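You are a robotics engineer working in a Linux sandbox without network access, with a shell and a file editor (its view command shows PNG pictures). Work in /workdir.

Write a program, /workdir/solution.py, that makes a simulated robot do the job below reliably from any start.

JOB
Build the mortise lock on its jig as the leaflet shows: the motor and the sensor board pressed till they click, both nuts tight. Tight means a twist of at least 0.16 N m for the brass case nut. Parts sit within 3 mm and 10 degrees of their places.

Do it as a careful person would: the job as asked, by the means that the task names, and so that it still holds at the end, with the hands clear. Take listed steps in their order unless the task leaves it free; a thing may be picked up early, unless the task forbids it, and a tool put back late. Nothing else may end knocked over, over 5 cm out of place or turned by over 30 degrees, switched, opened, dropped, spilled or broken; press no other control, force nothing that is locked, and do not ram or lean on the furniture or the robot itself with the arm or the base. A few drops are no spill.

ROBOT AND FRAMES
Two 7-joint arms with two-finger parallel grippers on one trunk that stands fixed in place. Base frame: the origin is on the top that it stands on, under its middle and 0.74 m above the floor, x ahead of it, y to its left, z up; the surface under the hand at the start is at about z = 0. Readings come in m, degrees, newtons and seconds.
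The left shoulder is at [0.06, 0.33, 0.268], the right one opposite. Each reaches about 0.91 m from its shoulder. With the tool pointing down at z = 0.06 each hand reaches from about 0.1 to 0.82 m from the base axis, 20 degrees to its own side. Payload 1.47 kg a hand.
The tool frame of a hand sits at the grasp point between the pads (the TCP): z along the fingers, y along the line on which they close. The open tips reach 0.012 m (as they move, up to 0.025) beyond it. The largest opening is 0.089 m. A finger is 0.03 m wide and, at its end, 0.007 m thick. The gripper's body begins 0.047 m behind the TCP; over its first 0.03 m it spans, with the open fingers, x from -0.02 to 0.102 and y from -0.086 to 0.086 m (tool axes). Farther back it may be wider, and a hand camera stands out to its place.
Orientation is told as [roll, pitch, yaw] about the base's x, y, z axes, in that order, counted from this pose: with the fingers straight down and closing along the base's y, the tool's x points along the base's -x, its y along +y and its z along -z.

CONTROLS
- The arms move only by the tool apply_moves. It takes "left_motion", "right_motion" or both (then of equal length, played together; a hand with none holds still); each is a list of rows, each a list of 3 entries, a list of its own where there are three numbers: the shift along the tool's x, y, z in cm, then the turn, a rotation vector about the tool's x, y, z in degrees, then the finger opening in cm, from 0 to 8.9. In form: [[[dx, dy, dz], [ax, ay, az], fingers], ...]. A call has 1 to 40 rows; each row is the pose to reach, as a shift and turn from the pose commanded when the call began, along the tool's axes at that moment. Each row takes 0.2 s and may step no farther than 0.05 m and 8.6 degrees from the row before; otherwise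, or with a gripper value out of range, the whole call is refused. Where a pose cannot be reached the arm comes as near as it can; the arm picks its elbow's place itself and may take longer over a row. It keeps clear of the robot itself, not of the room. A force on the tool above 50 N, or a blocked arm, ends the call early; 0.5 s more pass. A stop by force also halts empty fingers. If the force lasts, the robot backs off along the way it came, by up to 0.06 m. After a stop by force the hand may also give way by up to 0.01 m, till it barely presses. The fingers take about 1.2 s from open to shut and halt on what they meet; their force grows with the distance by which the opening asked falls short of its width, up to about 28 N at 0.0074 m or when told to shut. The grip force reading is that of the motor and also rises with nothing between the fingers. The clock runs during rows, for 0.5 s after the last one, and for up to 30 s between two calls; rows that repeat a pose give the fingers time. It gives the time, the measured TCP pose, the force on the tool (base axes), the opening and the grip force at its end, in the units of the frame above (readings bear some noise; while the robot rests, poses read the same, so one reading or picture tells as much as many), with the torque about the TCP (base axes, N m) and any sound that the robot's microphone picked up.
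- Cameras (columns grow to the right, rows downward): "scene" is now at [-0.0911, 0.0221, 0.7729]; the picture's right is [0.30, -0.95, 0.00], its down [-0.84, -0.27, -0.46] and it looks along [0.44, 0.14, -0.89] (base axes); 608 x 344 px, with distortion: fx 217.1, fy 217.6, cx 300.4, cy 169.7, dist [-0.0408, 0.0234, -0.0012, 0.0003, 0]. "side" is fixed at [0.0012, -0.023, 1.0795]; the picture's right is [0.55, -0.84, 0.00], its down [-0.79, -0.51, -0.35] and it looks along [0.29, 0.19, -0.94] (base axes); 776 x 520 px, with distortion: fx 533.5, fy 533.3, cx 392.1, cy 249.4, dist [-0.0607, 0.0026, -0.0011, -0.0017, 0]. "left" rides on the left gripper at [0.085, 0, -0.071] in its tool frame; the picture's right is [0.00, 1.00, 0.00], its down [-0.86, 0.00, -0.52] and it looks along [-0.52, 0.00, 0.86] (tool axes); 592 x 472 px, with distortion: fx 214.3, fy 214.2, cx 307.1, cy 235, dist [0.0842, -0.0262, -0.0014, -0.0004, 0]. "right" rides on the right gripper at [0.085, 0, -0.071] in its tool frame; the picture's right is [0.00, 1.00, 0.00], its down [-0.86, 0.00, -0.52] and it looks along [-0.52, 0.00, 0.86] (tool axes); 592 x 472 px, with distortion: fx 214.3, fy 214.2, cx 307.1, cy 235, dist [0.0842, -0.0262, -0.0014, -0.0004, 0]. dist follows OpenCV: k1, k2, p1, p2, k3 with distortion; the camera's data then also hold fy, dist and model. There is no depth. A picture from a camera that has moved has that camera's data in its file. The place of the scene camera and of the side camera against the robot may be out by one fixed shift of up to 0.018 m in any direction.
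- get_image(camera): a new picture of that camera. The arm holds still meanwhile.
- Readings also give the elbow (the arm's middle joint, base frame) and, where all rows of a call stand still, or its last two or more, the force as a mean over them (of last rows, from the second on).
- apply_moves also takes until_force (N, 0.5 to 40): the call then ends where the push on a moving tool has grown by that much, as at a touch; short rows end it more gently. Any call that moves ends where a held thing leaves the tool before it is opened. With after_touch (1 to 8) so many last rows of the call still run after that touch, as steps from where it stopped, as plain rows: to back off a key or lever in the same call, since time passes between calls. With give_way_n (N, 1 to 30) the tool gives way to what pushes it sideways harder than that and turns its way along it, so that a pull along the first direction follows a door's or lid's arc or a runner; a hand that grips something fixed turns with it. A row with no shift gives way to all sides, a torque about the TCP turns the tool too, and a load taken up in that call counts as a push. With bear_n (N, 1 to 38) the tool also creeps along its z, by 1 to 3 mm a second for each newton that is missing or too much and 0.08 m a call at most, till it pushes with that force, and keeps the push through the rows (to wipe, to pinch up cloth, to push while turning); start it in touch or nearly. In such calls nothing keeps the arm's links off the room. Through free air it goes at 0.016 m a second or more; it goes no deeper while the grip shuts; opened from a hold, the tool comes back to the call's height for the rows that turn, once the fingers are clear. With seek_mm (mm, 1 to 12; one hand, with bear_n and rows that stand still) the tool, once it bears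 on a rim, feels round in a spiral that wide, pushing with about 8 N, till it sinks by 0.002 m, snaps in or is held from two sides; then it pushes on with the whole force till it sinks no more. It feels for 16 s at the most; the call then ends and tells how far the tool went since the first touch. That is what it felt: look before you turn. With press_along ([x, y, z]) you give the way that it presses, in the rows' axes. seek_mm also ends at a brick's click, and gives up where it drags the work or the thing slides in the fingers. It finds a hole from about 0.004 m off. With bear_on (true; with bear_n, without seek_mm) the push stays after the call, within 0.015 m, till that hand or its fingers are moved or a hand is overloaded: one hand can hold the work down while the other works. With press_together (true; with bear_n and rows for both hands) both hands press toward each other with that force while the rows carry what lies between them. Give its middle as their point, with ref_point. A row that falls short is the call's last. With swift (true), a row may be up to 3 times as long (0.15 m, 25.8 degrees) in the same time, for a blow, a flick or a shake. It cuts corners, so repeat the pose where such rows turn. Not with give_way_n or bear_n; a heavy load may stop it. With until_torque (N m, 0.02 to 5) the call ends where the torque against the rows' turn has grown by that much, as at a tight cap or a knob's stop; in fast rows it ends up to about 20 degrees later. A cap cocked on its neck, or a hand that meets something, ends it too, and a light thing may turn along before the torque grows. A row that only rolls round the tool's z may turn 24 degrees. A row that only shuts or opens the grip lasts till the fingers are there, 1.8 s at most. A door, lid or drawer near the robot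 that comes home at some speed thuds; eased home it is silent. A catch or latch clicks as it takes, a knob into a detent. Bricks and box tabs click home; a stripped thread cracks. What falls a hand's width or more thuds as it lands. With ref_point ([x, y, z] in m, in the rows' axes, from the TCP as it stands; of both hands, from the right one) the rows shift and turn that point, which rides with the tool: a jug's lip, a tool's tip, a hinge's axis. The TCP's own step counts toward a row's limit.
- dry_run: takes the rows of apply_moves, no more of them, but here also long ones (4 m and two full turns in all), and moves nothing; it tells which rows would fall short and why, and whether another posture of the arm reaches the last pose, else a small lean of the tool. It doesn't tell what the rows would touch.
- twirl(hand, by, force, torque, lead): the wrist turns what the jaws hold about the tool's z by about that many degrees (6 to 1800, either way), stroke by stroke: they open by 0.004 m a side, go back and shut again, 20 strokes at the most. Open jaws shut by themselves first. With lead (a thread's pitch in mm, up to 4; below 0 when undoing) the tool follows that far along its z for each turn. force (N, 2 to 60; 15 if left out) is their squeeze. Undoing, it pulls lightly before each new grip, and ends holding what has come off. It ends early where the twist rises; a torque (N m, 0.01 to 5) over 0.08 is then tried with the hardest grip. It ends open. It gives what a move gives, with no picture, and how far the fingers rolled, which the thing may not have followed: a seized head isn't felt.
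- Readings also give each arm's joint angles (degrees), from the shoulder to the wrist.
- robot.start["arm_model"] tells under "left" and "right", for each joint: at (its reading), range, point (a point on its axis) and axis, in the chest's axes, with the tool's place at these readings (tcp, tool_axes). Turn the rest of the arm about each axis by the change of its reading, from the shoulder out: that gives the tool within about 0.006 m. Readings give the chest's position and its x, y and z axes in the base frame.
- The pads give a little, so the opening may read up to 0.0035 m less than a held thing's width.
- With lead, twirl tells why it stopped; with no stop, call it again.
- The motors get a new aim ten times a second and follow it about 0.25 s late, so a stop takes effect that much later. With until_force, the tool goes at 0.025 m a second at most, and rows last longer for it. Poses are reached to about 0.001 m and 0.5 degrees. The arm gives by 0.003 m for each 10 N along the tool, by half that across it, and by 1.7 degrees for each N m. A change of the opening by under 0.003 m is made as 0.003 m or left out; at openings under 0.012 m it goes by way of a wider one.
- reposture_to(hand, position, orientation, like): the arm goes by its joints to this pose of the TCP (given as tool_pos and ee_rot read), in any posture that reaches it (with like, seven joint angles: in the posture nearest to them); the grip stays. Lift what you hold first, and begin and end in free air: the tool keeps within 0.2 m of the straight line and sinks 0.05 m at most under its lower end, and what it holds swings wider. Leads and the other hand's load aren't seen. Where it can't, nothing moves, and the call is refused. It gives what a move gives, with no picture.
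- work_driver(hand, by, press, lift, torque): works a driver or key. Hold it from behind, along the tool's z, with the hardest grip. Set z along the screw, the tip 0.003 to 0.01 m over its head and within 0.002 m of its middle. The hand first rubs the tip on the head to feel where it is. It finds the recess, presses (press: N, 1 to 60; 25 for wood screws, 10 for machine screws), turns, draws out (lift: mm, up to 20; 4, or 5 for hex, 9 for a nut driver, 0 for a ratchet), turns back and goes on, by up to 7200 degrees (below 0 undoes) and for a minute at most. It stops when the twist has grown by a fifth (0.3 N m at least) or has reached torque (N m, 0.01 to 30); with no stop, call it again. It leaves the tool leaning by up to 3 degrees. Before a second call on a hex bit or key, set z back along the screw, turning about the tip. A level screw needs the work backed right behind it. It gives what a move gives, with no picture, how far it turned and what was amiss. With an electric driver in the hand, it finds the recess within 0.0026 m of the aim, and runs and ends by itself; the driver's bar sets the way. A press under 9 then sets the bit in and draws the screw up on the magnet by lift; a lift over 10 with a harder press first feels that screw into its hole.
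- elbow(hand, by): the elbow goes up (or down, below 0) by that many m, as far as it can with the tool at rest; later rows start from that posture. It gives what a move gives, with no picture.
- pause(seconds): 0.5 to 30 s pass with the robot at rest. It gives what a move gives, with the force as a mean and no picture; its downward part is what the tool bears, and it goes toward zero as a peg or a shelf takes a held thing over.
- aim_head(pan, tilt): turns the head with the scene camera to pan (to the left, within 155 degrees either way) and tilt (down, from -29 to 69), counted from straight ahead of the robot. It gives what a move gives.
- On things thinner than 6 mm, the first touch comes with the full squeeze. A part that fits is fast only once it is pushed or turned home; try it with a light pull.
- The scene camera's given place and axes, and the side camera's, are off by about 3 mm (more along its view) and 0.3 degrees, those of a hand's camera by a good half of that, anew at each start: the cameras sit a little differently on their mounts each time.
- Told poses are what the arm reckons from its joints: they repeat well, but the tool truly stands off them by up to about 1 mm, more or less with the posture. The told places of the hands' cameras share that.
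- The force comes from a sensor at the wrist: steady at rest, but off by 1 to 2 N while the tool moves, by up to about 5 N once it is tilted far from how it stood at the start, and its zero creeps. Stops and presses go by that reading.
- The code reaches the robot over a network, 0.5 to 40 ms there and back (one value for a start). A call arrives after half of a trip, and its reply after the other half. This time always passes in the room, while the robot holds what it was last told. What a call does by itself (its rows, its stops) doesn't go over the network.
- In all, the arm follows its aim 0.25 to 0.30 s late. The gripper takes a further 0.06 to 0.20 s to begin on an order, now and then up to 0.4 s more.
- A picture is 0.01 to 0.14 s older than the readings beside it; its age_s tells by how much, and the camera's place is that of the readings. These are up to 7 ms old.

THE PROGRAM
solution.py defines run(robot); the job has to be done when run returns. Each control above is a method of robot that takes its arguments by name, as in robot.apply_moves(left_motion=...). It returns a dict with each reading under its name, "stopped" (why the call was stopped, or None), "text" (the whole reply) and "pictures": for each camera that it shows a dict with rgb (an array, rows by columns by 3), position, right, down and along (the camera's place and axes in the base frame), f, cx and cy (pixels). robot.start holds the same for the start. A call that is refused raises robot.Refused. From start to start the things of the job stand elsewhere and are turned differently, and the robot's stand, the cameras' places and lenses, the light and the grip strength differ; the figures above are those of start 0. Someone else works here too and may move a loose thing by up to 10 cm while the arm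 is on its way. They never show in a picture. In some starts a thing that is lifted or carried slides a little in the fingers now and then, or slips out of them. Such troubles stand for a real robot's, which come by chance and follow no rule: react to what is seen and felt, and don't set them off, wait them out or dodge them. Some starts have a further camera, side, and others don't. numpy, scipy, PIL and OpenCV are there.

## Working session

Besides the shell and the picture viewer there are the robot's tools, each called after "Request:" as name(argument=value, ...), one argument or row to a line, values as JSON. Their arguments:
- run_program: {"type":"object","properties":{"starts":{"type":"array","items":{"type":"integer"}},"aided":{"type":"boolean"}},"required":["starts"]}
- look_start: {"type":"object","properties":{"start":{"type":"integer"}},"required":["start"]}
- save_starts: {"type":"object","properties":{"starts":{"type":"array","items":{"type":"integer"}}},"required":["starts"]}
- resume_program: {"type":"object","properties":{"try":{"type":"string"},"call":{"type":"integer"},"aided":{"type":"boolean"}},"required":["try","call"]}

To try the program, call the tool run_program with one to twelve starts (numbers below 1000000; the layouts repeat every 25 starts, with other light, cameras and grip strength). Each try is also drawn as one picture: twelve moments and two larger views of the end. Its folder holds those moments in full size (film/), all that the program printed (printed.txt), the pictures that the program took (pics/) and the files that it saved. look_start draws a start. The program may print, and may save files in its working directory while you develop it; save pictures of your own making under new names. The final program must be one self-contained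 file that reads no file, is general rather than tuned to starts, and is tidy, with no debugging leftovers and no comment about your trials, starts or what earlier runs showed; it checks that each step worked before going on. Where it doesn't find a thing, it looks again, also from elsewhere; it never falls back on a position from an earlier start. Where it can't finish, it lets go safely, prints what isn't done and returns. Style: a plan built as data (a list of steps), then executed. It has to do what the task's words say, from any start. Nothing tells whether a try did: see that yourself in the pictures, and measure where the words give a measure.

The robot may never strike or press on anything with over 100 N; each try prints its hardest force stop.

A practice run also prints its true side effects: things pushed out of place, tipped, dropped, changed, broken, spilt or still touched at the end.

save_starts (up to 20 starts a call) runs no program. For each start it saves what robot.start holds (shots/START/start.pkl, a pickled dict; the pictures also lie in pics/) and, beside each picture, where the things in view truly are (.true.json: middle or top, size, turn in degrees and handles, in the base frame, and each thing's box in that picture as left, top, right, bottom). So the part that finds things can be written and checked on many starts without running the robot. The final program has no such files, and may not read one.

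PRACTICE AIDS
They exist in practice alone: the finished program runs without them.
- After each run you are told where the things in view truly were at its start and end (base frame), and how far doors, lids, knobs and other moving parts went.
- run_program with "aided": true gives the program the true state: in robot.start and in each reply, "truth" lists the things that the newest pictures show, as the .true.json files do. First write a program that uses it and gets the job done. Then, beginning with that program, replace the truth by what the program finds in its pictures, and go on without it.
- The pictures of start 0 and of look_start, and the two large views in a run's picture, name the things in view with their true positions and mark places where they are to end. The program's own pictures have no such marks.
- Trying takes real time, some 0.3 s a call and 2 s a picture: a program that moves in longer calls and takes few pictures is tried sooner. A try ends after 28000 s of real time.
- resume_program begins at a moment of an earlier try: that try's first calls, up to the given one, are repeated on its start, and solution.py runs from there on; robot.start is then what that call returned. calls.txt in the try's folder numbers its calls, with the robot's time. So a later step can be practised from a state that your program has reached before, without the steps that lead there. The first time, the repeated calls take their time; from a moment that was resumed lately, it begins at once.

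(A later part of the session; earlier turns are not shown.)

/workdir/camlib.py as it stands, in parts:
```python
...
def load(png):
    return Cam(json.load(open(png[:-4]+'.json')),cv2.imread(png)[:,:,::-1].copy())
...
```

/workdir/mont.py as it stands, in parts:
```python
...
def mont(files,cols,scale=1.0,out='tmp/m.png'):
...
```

```bash
cd /workdir && cat src/b_edges.py dev.py fitjig.py view.py mont.py camlib.py
```

```text
# ---------------------------------------------------------------- pictures and edge fitting

class View:
    """A picture with its lens, the camera's pose and a mask of the pixels worth using."""

    def __init__(self, picture):
        self.rgb = np.asarray(picture['rgb'])[:, :, :3].astype(np.float32)
        self.height, self.width = self.rgb.shape[:2]
        self.focal = np.array([picture['f'], picture.get('fy', picture['f'])], float)
        self.centre = np.array([picture['cx'], picture['cy']], float)
        self.dist = np.array(picture.get('dist', np.zeros(5)), float)
        u, _, vt = np.linalg.svd(np.array([picture[k] for k in ('right', 'down', 'along')], float).T)
        self.told = np.eye(4)
        self.told[:3, :3] = u @ vt
        self.told[:3, 3] = 1000 * np.asarray(picture['position'], float)
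        self.pose = self.told
        self.free = np.ones((self.height, self.width), np.uint8)

    def project(self, points):
        """Pixels of points in the camera's frame; the lens is taken as linear far outside the picture."""
        xy = points[..., :2] / np.maximum(points[..., 2:], 5.0)
        x, y = xy[..., 0], xy[..., 1]
        k1, k2, p1, p2, k3 = self.dist
        r2 = np.minimum(x * x + y * y, 3.0)
        radial = 1 + r2 * (k1 + r2 * (k2 + r2 * k3))
        a, b = np.clip(x, -2, 2), np.clip(y, -2, 2)
        bent = np.stack([x * radial + 2 * p1 * a * b + p2 * (r2 + 2 * a * a),
                         y * radial + p1 * (r2 + 2 * b * b) + 2 * p2 * a * b], -1)
        return bent * self.focal + self.centre

    def pixels(self, points):
        return self.project(apply(inv(self.pose), points))

    def look_up(self, image, uv, border=cv2.BORDER_CONSTANT):
        uv = uv.astype(np.float32)
        how = cv2.INTER_NEAREST if image.dtype == np.uint8 else cv2.INTER_LINEAR
        return cv2.remap(image, uv[..., 0], uv[..., 1], how, borderMode=border)


class Sites:
    """Short stretches of a shape's visible edges, each with the colour steps found across it."""
    STEP = 0.5

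    def __init__(self, view, shape, to_camera, reach, free=None, spacing=5.0):
        self.view, self.shape = view, shape
        eye = inv(to_camera)[:3, 3]
        a, b = shape.points[shape.i], shape.points[shape.j]
        front1, front2 = (((eye - a) * n).sum(1) > 0 for n in (shape.n1, shape.n2))
        seen = np.flatnonzero((front1 != front2) | (shape.crease & front1))
        span = norm(view.project(apply(to_camera, a[seen])) - view.project(apply(to_camera, b[seen])), axis=1)
        count = np.clip(np.round(span / spacing), 1, 150).astype(int)
        edge = np.repeat(seen, count)
        share = np.repeat(1.0 / count, count)
        t = (np.arange(len(edge)) - np.repeat(np.cumsum(count) - count, count) + 0.5) * share
        run = b[edge] - a[edge]
        points = a[edge] + run * t[:, None]
        uv = view.project(apply(to_camera, points))
        along = view.project(apply(to_camera, points + run * share[:, None] / 2)) - uv
        length = 2 * norm(along, axis=1)
        normal = np.c_[along[:, 1], -along[:, 0]] * 2 / np.maximum(length, 1e-6)[:, None]
        inward = view.project(apply(to_camera, points + 0.05 * (shape.middle[edge] - points))) - uv
        normal *= np.where((inward * normal).sum(1) > 0, -1, 1)[:, None]
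        keep = (length > 0.3) & (length < 4 * spacing) & (apply(to_camera, points)[:, 2] > 20)
        if len(edge):
            across = uv[:, None] + normal[:, None] * np.array([-2.0, 0.0, 2.0])[:, None]
            keep &= view.look_up(view.free if free is None else free, across).all(1)
            keep[keep] = ~shape.hides(eye, points[keep])
        self.edge, self.t, self.points = edge[keep], t[keep], points[keep]
        self.uv, self.normal, self.length = uv[keep], normal[keep], length[keep]
        self.offset = self.strength = np.zeros((0, 3))
        if keep.any():
            self._measure(along[keep], reach)

    def _measure(self, along, reach):
        steps = np.arange(-reach - 1.5, reach + 1.6, self.STEP)
        line = self.uv[:, None] + self.normal[:, None] * steps[:, None]
        profile = np.mean([self.view.look_up(self.view.rgb, line + along[:, None] * k, cv2.BORDER_REPLICATE)
                           for k in (-0.72, -0.24, 0.24, 0.72)], 0)
        slope = ndimage.gaussian_filter1d(profile, 1.0, axis=1, order=1, mode='nearest') / self.STEP
        size = norm(slope, axis=2)
        left, middle, right = size[:, :-2], size[:, 1:-1], size[:, 2:]
        shade = self.shape.shade[self.edge][:, None]
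        peak = (middle > left) & (middle >= right) & (slope[:, 1:-1].sum(2) * shade <= 0)
        offset = steps[1:-1] + self.STEP * 0.5 * (right - left) / np.maximum(2 * middle - left - right, 1e-6)
        height = np.where(peak & (np.abs(offset) <= reach), middle, 0)
        best = np.argsort(-height, axis=1)[:, :3]
        height = np.take_along_axis(height, best, 1)
        self.offset = np.where(height > 0, np.take_along_axis(offset, best, 1), 0)
        self.strength = height ** 2 / (height ** 2 + 12.0 ** 2) * np.sqrt(height / (height[:, :1] + 1e-6))

    def shift(self, to_camera):
        """How far each site moves across its edge when the shape stands at this pose."""
        return ((self.view.project(apply(to_camera, self.points)) - self.uv) * self.normal).sum(1)


@dataclass
class Fit:
    x: np.ndarray
    match: float                # share of the visible edge length that lies on a colour step
    length: float               # visible edge length, pixels
    spread: np.ndarray          # standard errors of x
    pose: np.ndarray = None


def fit_edges(shape, views, to_cameras, prior, reach=4.0, masks=None, start=None):
    """Finds the x, of about the prior's size, for which to_cameras(x) lays the edges onto the pictures."""
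    prior = np.asarray(prior, float)
    x = np.zeros(len(prior)) if start is None else np.array(start, float)
    masks = masks or [None] * len(views)
    for width in ([reach] if reach > 3 else []) + [3.0, 2.0]:
        base, at = x.copy(), to_cameras(x)
        sites = [Sites(v, shape, T, width, m) for v, T, m in zip(views, at, masks)]
        length = np.concatenate([s.length for s in sites])
        if length.sum() < 10:
            return Fit(x, 0.0, 0.0, prior)
        offset = np.concatenate([s.offset for s in sites])
        strength = np.concatenate([s.strength for s in sites])
        J = np.stack([np.concatenate([s.shift(T) for s, T in zip(sites, to_cameras(x + d))]) / 0.02
                      for d in 0.02 * np.eye(len(x))], 1)
        for sigma in np.geomspace(width / 2, 0.55, 8):
            miss = offset - (J @ (x - base))[:, None]
            like = strength * np.exp(-0.5 * (miss / sigma) ** 2)
            share = like / (like.sum(1, keepdims=True) + 0.25)
            weight = length / 5.0 / sigma ** 2
            H = (J.T * weight * share.sum(1)) @ J + np.diag(prior ** -2)
            x = x + np.linalg.solve(H, J.T @ (weight * (share * miss).sum(1)) - x / prior ** 2)
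    miss = offset - (J @ (x - base))[:, None]
    match = (strength * np.exp(-0.5 * (miss / 0.7) ** 2)).max(1) @ length / length.sum()
    return Fit(x, match, length.sum(), np.sqrt(np.diag(np.linalg.inv(H))))


def fit_pose(shape, views, guess, prior, reach=4.0, masks=None):
    """Refines a pose in the base frame; the prior gives six sizes along and about the guess's axes."""
    cameras = [inv(v.pose) @ guess for v in views]
    fit = fit_edges(shape, views, lambda x: [C @ twist(x) for C in cameras],
                    np.maximum(prior, 1e-3), reach, masks)
    fit.pose = guess @ twist(fit.x)
    return fit
import glob,pickle
for f in ('src/a_geom.py','src/b_edges.py'): exec(open('/workdir/'+f).read())
from mont import mont
np.set_printoptions(precision=2,suppress=True,linewidth=200)
def draw(view,shape,T,scale=3,pad=25,sites=True,roi=None,size=None):
    C=inv(view.pose)@T
    s=Sites(view,shape,C,2.0,spacing=3.0)
    uv=view.project(apply(C,shape.points))
    x0,y0=np.maximum(uv.min(0)-pad,0).astype(int);x1,y1=np.minimum(uv.max(0)+pad,[view.width,view.height]).astype(int)
    if roi: x0,y0,x1,y1=roi
    if size: scale=size/max(x1-x0,y1-y0,1)
    if x1-x0<2 or y1-y0<2: return np.zeros((10,10,3),np.uint8)
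    im=cv2.resize(view.rgb[y0:y1,x0:x1,::-1].astype(np.uint8),None,fx=scale,fy=scale,interpolation=cv2.INTER_CUBIC)
    if sites:
        for p in s.uv:
            q=(p-[x0,y0]+0.5)*scale-0.5
            cv2.circle(im,(int(q[0]*16),int(q[1]*16)),16,(255,0,255),-1,cv2.LINE_AA,4)
    return im
def static_mask(rgbs):
    sd=np.std(np.array(rgbs,np.float32),0).mean(2); mean=np.mean(rgbs,(0,3))
    m=(np.max(rgbs,(0,3))<95); m[405:]=1
    m=cv2.dilate(cv2.morphologyEx(m.astype(np.uint8),cv2.MORPH_CLOSE,np.ones((25,25))),np.ones((9,9)))
    return (1-m).astype(np.uint8)
def model_fit(build,params,views,T0,poseprior,fixed=(),sig=1.5,iters=(5,3,2,2,2),perview=(0.15,0.05),verbose=True):
    """joint fit of model parameters, object pose and small per-view corrections"""
    names=[k for k in params if k not in fixed];P=dict(params);T=T0.copy();nv=len(views);D=np.zeros((nv,6));Tt=np.zeros(6)
    for width in iters:
        shape=Shape(build(P));n=len(names)+6+6*nv
        dV=[(np.concatenate([p.points for p in build({**P,k:P[k]+0.02})])-shape.points) for k in names]
        Js=[];S=[]
        for vi,v in enumerate(views):
            C=twist(D[vi])@inv(v.pose)@T
            s=Sites(v,shape,C,width);S.append(s);J=np.zeros((len(s.t),n))
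            for k,dv in enumerate(dV):
                dp=dv[shape.i[s.edge]]*(1-s.t[:,None])+dv[shape.j[s.edge]]*s.t[:,None]
                if np.any(dp): J[:,k]=((v.project(apply(C,s.points+dp))-s.uv)*s.normal).sum(1)/0.02
            for k,d in enumerate(0.02*np.eye(6)):
                J[:,len(names)+k]=s.shift(C@twist(d))/0.02
                J[:,len(names)+6+6*vi+k]=s.shift(twist(d)@C)/0.02
            Js.append(J)
        J=np.concatenate(Js);off=np.concatenate([s.offset for s in S]);st=np.concatenate([s.strength for s in S]);ln=np.concatenate([s.length for s in S])
        prior=np.r_[[sig]*len(names),np.maximum(poseprior,1e-3),([perview[0]]*3+[perview[1]]*3)*nv]
        cur=np.r_[[P[k]-params[k] for k in names],Tt,D.ravel()];x=np.zeros(n)
        for sigma in np.geomspace(width/2,0.55,8):
            miss=off-(J@x)[:,None];like=st*np.exp(-0.5*(miss/sigma)**2);share=like/(like.sum(1,keepdims=True)+0.25);w=ln/5/sigma**2
            H=(J.T*w*share.sum(1))@J+np.diag(prior**-2.)
            x=x+np.linalg.solve(H,J.T@(w*(share*miss).sum(1))-(x+cur)/prior**2)
        for k,nm in enumerate(names):P[nm]+=x[k]
        T=T@twist(x[len(names):len(names)+6]);Tt+=x[len(names):len(names)+6];D+=x[len(names)+6:].reshape(nv,6)
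    sd=np.sqrt(np.diag(np.linalg.inv(H)))
    match=(st*np.exp(-0.5*(miss/0.7)**2)).max(1)@ln/ln.sum()
    if verbose:
        print('match',round(match,3),'pose',untwist(T))
        print(', '.join(f'{k}={P[k]:.2f}'+(f'(±{sd[i]:.1f})' if sd[i]>0.12 else '') for i,k in enumerate(names)))
    return P,T,D
from dev import *
L=pickle.load(open('runs/003_start0/log.pkl','rb'))
mask=static_mask([c['rgb'] for c in L if c['side']=='right'])
cv2.imwrite('tmp/mask.png',mask*255); np.save('tmp/mask.npy',mask)
P0=dict(bz=-3,bt=14,bx=128,by0=-68,by1=71,py=48.7,px=100,lx=39,ly0=-66,ly1=-54,fh=25,ft=3,fx=123,
 rh=3.5,rw=3.1,rt=1.0,eh=9,
 la=-85.1,lb=-57,lv=30.1, sa=-78.6,sb=-62.5,s1=5.4,s0=-42.3,
 da=-15.3,db=23.2,dv=28.3, ba=29.2,bb=63.4,bv=33.5,bc0=34.2,bc1=58.2,bcv=31.4,
 ma=67.7,mb=91.6,m0=-35.3,m1=-8.5,mc0=70.5,mc1=88.8,mcv=-41.3,
 rx=-37.2,ry=-0.3,rr=16,rgh=3,
 p1x=-54.3,p1y=6.4,p1r=2.5,p1h=15, pAx=-36.2,pAy=34.6,pAr=2.75,pAh=34,pBx=29,pBy=-38.5,pBr=2.75,pBh=34,
 ptx=2.9,pty=-19.4,ptr=3,pth=18, psx=62.1,psy=14.1,psr=2.5,psh=15, plx=46,ply=-11.4,plr=2.5,plh=15,
 cx0=104,cx1=120,cy0=36,cy1=48.7,cy2=52,cy3=61,ch=21,w1a=-83,w1b=-58,w2a=-14,w2b=21,wh=16)
def build(p):
    class O: pass
    o=O();o.__dict__.update(p)
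    def railx(x,y0,y1,h=o.rh): return Piece(np.r_[level(rect(x-o.rw/2,x+o.rw/2,y0,y1),0),level(rect(x-o.rt/2,x+o.rt/2,y0,y1),h),level(rect(x-o.rw/2,x+o.rw/2,y0,y1),h-1.2)],edges='outline',shade=-1)
    def raily(y,x0,x1,h=o.rh): return Piece(np.r_[level(rect(x0,x1,y-o.rw/2,y+o.rw/2),0),level(rect(x0,x1,y-o.rt/2,y+o.rt/2),h),level(rect(x0,x1,y-o.rw/2,y+o.rw/2),h-1.2)],edges='outline',shade=-1)
    def pin(n): 
        x,y,r,h=[p[n+k] for k in 'xyrh']
        return Piece(np.r_[prism(disc(x,y,r,12),0,h-1.2),level(disc(x,y,r-1,12),h)],edges='outline')
    out=[Piece(prism(rounded(-o.bx,o.bx,o.by0,o.by1,6),o.bz-o.bt,o.bz),edges='all'),
     Piece(box(-o.px,o.px,-o.py,o.py,o.bz,0),edges='top'),
     Piece(level(rect(-o.lx,o.lx,o.ly0,o.ly1),o.bz+0.2),flat=True,shade=1),
     Piece(box(-o.fx,o.fx,o.py,o.py+o.ft,o.bz,o.fh),edges='top'),
     railx(o.la,o.lv,o.py),railx(o.lb,o.lv,o.py),railx(o.sa,o.s0,o.s1),railx(o.sb,o.s0,o.s1),raily(o.s0-o.rw/2,o.sa-o.rw/2,o.sb+o.rw/2,o.eh),
     railx(o.da,o.dv,o.py),railx(o.db,o.dv,o.py),railx(o.ba,o.bv,o.py),railx(o.bb,o.bv,o.py),raily(o.bcv,o.bc0,o.bc1),
     railx(o.ma,o.m0,o.m1),railx(o.mb,o.m0,o.m1),raily(o.mcv,o.mc0,o.mc1),
     Piece(np.r_[prism(disc(o.rx,o.ry,o.rr),0,o.rgh-1.2),level(disc(o.rx,o.ry,o.rr-1),o.rgh)],edges='outline',shade=-1)]+[pin(n) for n in ('p1','pA','pB','pt','ps','pl')]
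    for s in (-1,1):
        a,b=sorted((s*o.cx0,s*o.cx1))
        out+=[Piece(box(a,b,o.cy0,o.cy1,o.bz,o.ch)),Piece(box(a,b,o.cy2,o.cy3,o.bz,o.ch))]
    for a,b in ((o.w1a,o.w1b),(o.w2a,o.w2b)):
        out.append(Piece(np.array([[a,o.py-.1,0.3],[b,o.py-.1,0.3],[b,o.py-.1,o.wh],[a,o.py-.1,o.wh]]),flat=True,shade=-1))
    return out
if __name__=='__main__':
    V=[]
    for c in L:
        if c['tag']=='jig' and c['side']=='right':
            v=View(c);v.free=mask;V.append(v)
    T=pose(385-0.15*545,300-0.15*866,17,-90)
    shape=Shape(build(P0))
    for v in V:
        f=fit_pose(shape,[v],T,[2,2,2,1,1,1],6)
        v.pose=T@inv(f.pose)@v.pose
        print(f.x,round(f.match,2),f.spread)
    P,T,D=model_fit(build,P0,V,T,[1e-3]*6,fixed=('px',),perview=(1,0.5),iters=(6,4,3,2,2,2))
    for v,d in zip(V,D): v.pose=v.pose@inv(twist(d))
    shape=Shape(build(P))
    pickle.dump((P,T,[v.pose for v in V]),open('tmp/jig.pkl','wb'))
    mont([draw(V[i],shape,T,3) for i in (1,9)],1,1,'tmp/m.png')
import pickle,numpy as np,cv2
from camlib import *
from mont import mont
def crop(c,P,half,out=440):
    cam=Cam(c);P=np.array(P,float)
    d=P-cam.p;D=np.linalg.norm(d);d/=D
    r=np.cross(cam.R[1],d);r/=np.linalg.norm(r);dn=np.cross(d,r)
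    g=np.linspace(-half,half,out)
    U,V=np.meshgrid(g,g)
    Q=P+U[...,None]*r+V[...,None]*dn
    uv=cam.proj(Q.reshape(-1,3)).reshape(out,out,2).astype(np.float32)
    return cv2.remap(c['rgb'],uv[...,0],uv[...,1],cv2.INTER_CUBIC)[:,:,::-1].copy()
def ortho(c,z,x0,x1,y0,y1,s):
    cam=Cam(c)
    U,V=np.meshgrid(np.arange(y1,y0,-s),np.arange(x1,x0,-s))
    Q=np.stack([V,U,np.full_like(U,z)],-1)
    uv=cam.proj(Q.reshape(-1,3)).reshape(*U.shape,2).astype(np.float32)
    return cv2.remap(c['rgb'],uv[...,0],uv[...,1],cv2.INTER_CUBIC)[:,:,::-1].copy()
import sys,cv2,numpy as np
def mont(files,cols,scale=1.0,out='tmp/m.png'):
    ims=[cv2.imread(f) if isinstance(f,str) else f for f in files]
    ims=[i for i in ims if i is not None]
    ims=[cv2.resize(i,None,fx=scale,fy=scale,interpolation=cv2.INTER_CUBIC if scale>1 else cv2.INTER_AREA) for i in ims]
    h=max(i.shape[0] for i in ims);w=max(i.shape[1] for i in ims)
    rows=(len(ims)+cols-1)//cols
    M=np.zeros((rows*h,cols*w,3),np.uint8)
    for k,i in enumerate(ims):
        M[k//cols*h:k//cols*h+i.shape[0],k%cols*w:k%cols*w+i.shape[1]]=i
    cv2.imwrite(out,M)
if __name__=='__main__':
    mont(sys.argv[4:],int(sys.argv[2]),float(sys.argv[3]),sys.argv[1])
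import json,cv2,numpy as np
class Cam:
    def __init__(s,d,rgb=None):
        s.p=np.array(d['position'],float)
        R=np.array([d['right'],d['down'],d['along']],float)
        u,_,vt=np.linalg.svd(R); s.R=u@vt
        s.K=np.array([[d['f'],0,d['cx']],[0,d.get('fy',d['f']),d['cy']],[0,0,1.]])
        s.dist=np.array(d.get('dist',[0]*5),float)
        s.rgb=rgb if rgb is not None else d.get('rgb')
    def proj(s,P):
        P=np.atleast_2d(P); c=(P-s.p)@s.R.T
        x=c[:,0]/c[:,2];y=c[:,1]/c[:,2];r2=x*x+y*y
        k1,k2,p1,p2,k3=s.dist
        d=1+k1*r2+k2*r2*r2+k3*r2**3
        xd=x*d+2*p1*x*y+p2*(r2+2*x*x);yd=y*d+p1*(r2+2*y*y)+2*p2*x*y
        return np.c_[xd*s.K[0,0]+s.K[0,2],yd*s.K[1,1]+s.K[1,2]]
    def ray(s,uv):
        uv=np.atleast_2d(np.array(uv,float))
        n=cv2.undistortPointsIter(uv[:,None,:],s.K,s.dist,None,None,(3,50,1e-10))[:,0]
        d=np.c_[n,np.ones(len(n))]@s.R
        return d/np.linalg.norm(d,axis=1)[:,None]
    def hit(s,uv,z):
        d=s.ray(uv); return s.p+d*((z-s.p[2])/d[:,2])[:,None]
def load(png):
    return Cam(json.load(open(png[:-4]+'.json')),cv2.imread(png)[:,:,::-1].copy())
def tri(obs):
    A=np.zeros((3,3));b=np.zeros(3)
    for c,uv in obs:
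        d=c.ray(uv)[0];M=np.eye(3)-np.outer(d,d);A+=M;b+=M@c.p
    return np.linalg.solve(A,b)
```

View /workdir/start0/pics/000_side.png

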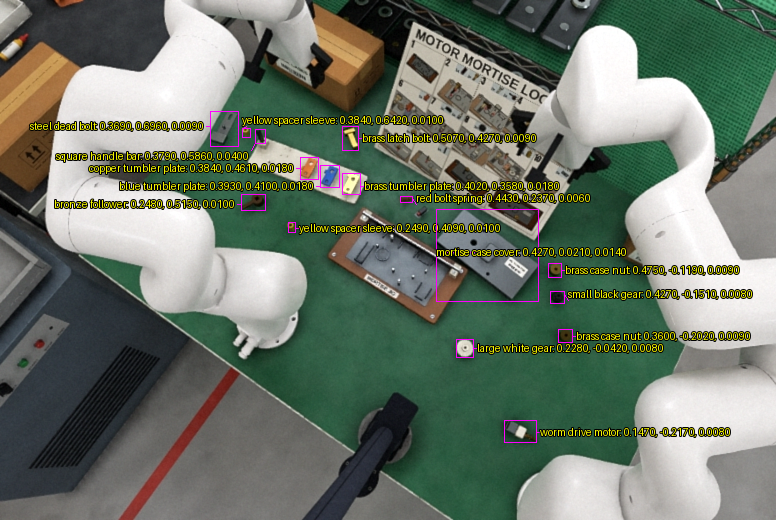

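```bash
cd /workdir && cat solution.py | sed -n 75,140p; cat leaf.py; ls runs/004_start0 runs/002_start0; python -c "
import pickle
L=pickle.load(open('runs/004_start0/log.pkl','rb'))
for i,c in enumerate(L): print(i,c['tag'],c['side'],c['p'],c['w'])
"
```

```text
    if abs(A.unwrap(*V[0])-A.yaw)>abs(A.unwrap(*V[-1])-A.yaw):V=V[::-1]
    A.go([*A.p[:2],0.16]);rep(A,[*V[0][0],0.16],V[0][1])
    for p,y in V:
        A.go([*p,z],y,hold=2);A.pic(tag)
    A.go([*A.p[:2],0.16])
def run(robot):
    np.set_printoptions(precision=2,suppress=True,linewidth=200)
    A=Arm(robot,'right');L=Arm(robot,'left')
    rep(L,[0.25,0.55,0.3],-90)
    rep(A,[0.30,-0.09,0.15],-180)
    A.go([0.30,-0.09,0.07],-180)
    for w in (8.9,7,5.5,4.5,3.5,2.5,1.8,1.3,0.8,0.4,0):
        t0=A.d['t'];A.go(open=w);print('open',w,A.w,A.d['right_grip_force'],A.d['t']-t0);A.pic('finger')
    for w in (0,1.3,2.5,4.5,7):
        A.go([0.30,-0.09,0.035],open=w,hold=4)
        A.go([0.30,-0.09,0.0],step=0.001,until_force=3)
        print('touch',w,A.w,A.mp,A.F,A.d['stopped'])
        if w==0:print(A.d['text'])
        for i in range(2):
            d=A.take(robot.apply_moves(right_motion=[[[0,0,0],[0,0,0],w]]*3));print('   still',A.mp*1000,A.F)
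        A.sync()
        for i in range(4):
            A.go(A.p+[0,0,-0.0005],hold=2);print('   push',A.p*1000,A.mp*1000,A.F,A.w)
        A.pic('touch')
        A.go(A.p+[0,0,0.02]);print('   up',A.p*1000,A.mp*1000,A.F)
    A.go([0.30,-0.09,0.06],open=8.9)
    for dx in [0.2]*6+[-0.2]*6+[1,0,0,-1,0,0]:
        A.go(A.p+np.array([dx,dx,0])*0.001);print('small',A.p*1000,(A.mp-A.p)*1000,A.d['right_ee_rot'])
    d=robot.dry_run(right_motion=[[[0,0,-10],[0,0,0],8.9],[[10,-20,-10],[0,0,30],8.9],[[60,-20,-10],[0,0,30],8.9]]);print(d)
    d=robot.dry_run(right_motion=[[[0,0,-10],[0,0,0],8.9]]);print(d)
    A.go([0.30,-0.09,0.2]);rep(A,[0.33,-0.1,0.2],-90)
    rep(L,[0.33,0.2,0.2],-90)
    L.go([0.33,0.13,0.22],-90,tilt=(0,-50))
    for yaw,w in ((-90,8.9),(-90,3.5),(-90,1.3),(-180,1.3),(-180,8.9)):
        A.go(None,yaw,open=w,hold=4);L.pic('side');LOG[-1].update(op=A.mp,oR=A.mR,ow=A.w)
    A.go(None,-180,open=8.9);L.go([0.33,0.2,0.2],-90)
    rep(A,[0.35,-0.45,0.3],-180)
    Y=[0,45,90,135,180,225,270,315]
    ring(L,'motor',[0.147,-0.217],0.045,[-30,-135,-180,-225,-270,135,115],0.01)
    rep(L,[0.36,0.66,0.2],-90)
    L.go([0.36,0.69,0.12],-90)
    c=L.pic('x');t=[t for t in c['truth'] if 'dead' in t['name']][0];print(t)
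    ring(L,'dead',t['centre'],0.05,Y,0.0)
    print([t for t in LOG[-1]['truth'] if 'dead' in t['name']])
    save()
import cv2,glob,numpy as np
from camlib import *
fs=sorted(glob.glob('runs/002_start0/pics/0*_right.png'))[2:17]
C=[load(f) for f in fs]
def rect(c,bl,up,u0,u1,v0,v1,s):
    U,V=np.meshgrid(np.arange(u0,u1,s),np.arange(v1,v0,-s))
    P=bl+U[...,None]*np.array([0,-1,0])+V[...,None]*up
    uv=c.proj(P.reshape(-1,3)).reshape(*U.shape,2).astype(np.float32)
    return cv2.remap(c.rgb,uv[...,0],uv[...,1],cv2.INTER_LANCZOS4)[:,:,::-1]
bl=np.array([0.512,0.367,0.015]);up=np.array([0.54,0,0.842])
if __name__=='__main__':
    from mont import mont
    s=0.00014
    mont([rect(C[3],bl,up,0.085,0.175,0.165,0.265,s),rect(C[2],bl,up,0.165,0.255,0.165,0.265,s),rect(C[1],bl,up,0.245,0.335,0.165,0.265,s),rect(C[0],bl,up,0.325,0.415,0.165,0.265,s)],2,1,'tmp/m.png')
    mont([rect(C[6],bl,up,0.005,0.095,0.075,0.175,s),rect(C[6],bl,up,0.085,0.175,0.075,0.175,s),rect(C[7],bl,up,0.165,0.255,0.075,0.175,s),rect(C[8],bl,up,0.245,0.335,0.075,0.175,s)],2,1,'tmp/m2.png')
    s=0.00018
    mont([rect(C[9],bl,up,0.315,0.425,0.075,0.175,s),rect(C[13],bl,up,0.0,0.16,-0.02,0.085,s),rect(C[12],bl,up,0.15,0.29,-0.02,0.085,s),rect(C[11],bl,up,0.28,0.42,-0.02,0.085,s)],2,1,'tmp/m3.png')
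runs/002_start0:
calls.txt
film
film.png
pics
printed.txt
solution.py

runs/004_start0:
calls.txt
film
film.png
log.pkl
pics
printed.txt
solution.py
0 finger right [ 0.2996 -0.0908  0.0696] 0.0887
1 finger right [ 0.2996 -0.0908  0.0696] 0.07
2 finger right [ 0.2996 -0.0908  0.0696] 0.0548
3 finger right [ 0.2996 -0.0908  0.0695] 0.0447
4 finger right [ 0.2996 -0.0908  0.0695] 0.0348
5 finger right [ 0.2996 -0.0908  0.0694] 0.0248
6 finger right [ 0.2998 -0.0906  0.0707] 0.018
7 finger right [ 0.2998 -0.0905  0.0707] 0.0127
8 finger right [ 0.2998 -0.0905  0.0706] 0.008
9 finger right [ 0.2998 -0.0905  0.0706] 0.0035
10 finger right [ 0.2998 -0.0905  0.0705] 0.0
11 touch right [ 0.3    -0.0905  0.0245] 0.0
12 touch right [ 0.2998 -0.0899  0.0254] 0.0127
13 touch right [ 0.3004 -0.0899  0.0254] 0.0248
14 touch right [ 0.2995 -0.0899  0.0237] 0.0452
15 touch right [ 0.3002 -0.0894  0.0188] 0.0705
16 side left [0.3306 0.1305 0.22  ] 0.0887
17 side left [0.3306 0.1305 0.22  ] 0.0887
18 side left [0.3306 0.1305 0.22  ] 0.0887
19 side left [0.3306 0.1305 0.22  ] 0.0887
20 side left [0.3306 0.1305 0.22  ] 0.0887
21 motor left [ 0.1694 -0.2033  0.0522] 0.0887
22 motor left [ 0.1694 -0.2034  0.0523] 0.0887
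23 motor left [ 0.1694 -0.2034  0.0522] 0.0887
24 motor left [ 0.1694 -0.2034  0.0522] 0.0887
25 motor left [ 0.1694 -0.2034  0.0522] 0.0887
26 motor left [ 0.1694 -0.2034  0.0522] 0.0887
27 motor left [ 0.1694 -0.2034  0.0522] 0.0887
28 x left [0.3597 0.6896 0.1191] 0.0887
29 dead left [0.3692 0.6962 0.0499] 0.0887
30 dead left [0.369  0.6964 0.0493] 0.0887
31 dead left [0.3689 0.6965 0.0498] 0.0887
32 dead left [0.3689 0.6962 0.0501] 0.0887
33 dead left [0.3692 0.696  0.0505] 0.0887
34 dead left [0.3692 0.6964 0.0498] 0.0887
35 dead left [0.3693 0.6959 0.0496] 0.0887
```

```bash
cd /workdir && python -c "
import pickle,cv2
from mont import mont
L=pickle.load(open('runs/004_start0/log.pkl','rb'))
mont([L[i]['rgb'][:,:,::-1].copy() for i in (0,2,4,5,7,10)],3,0.9,'tmp/g1.png')
mont([L[i]['rgb'][:,:,::-1].copy() for i in (16,17,18,19,20,21)],3,1,'tmp/g2.png')
"; python leaf.py
```

```text
(no output)
```

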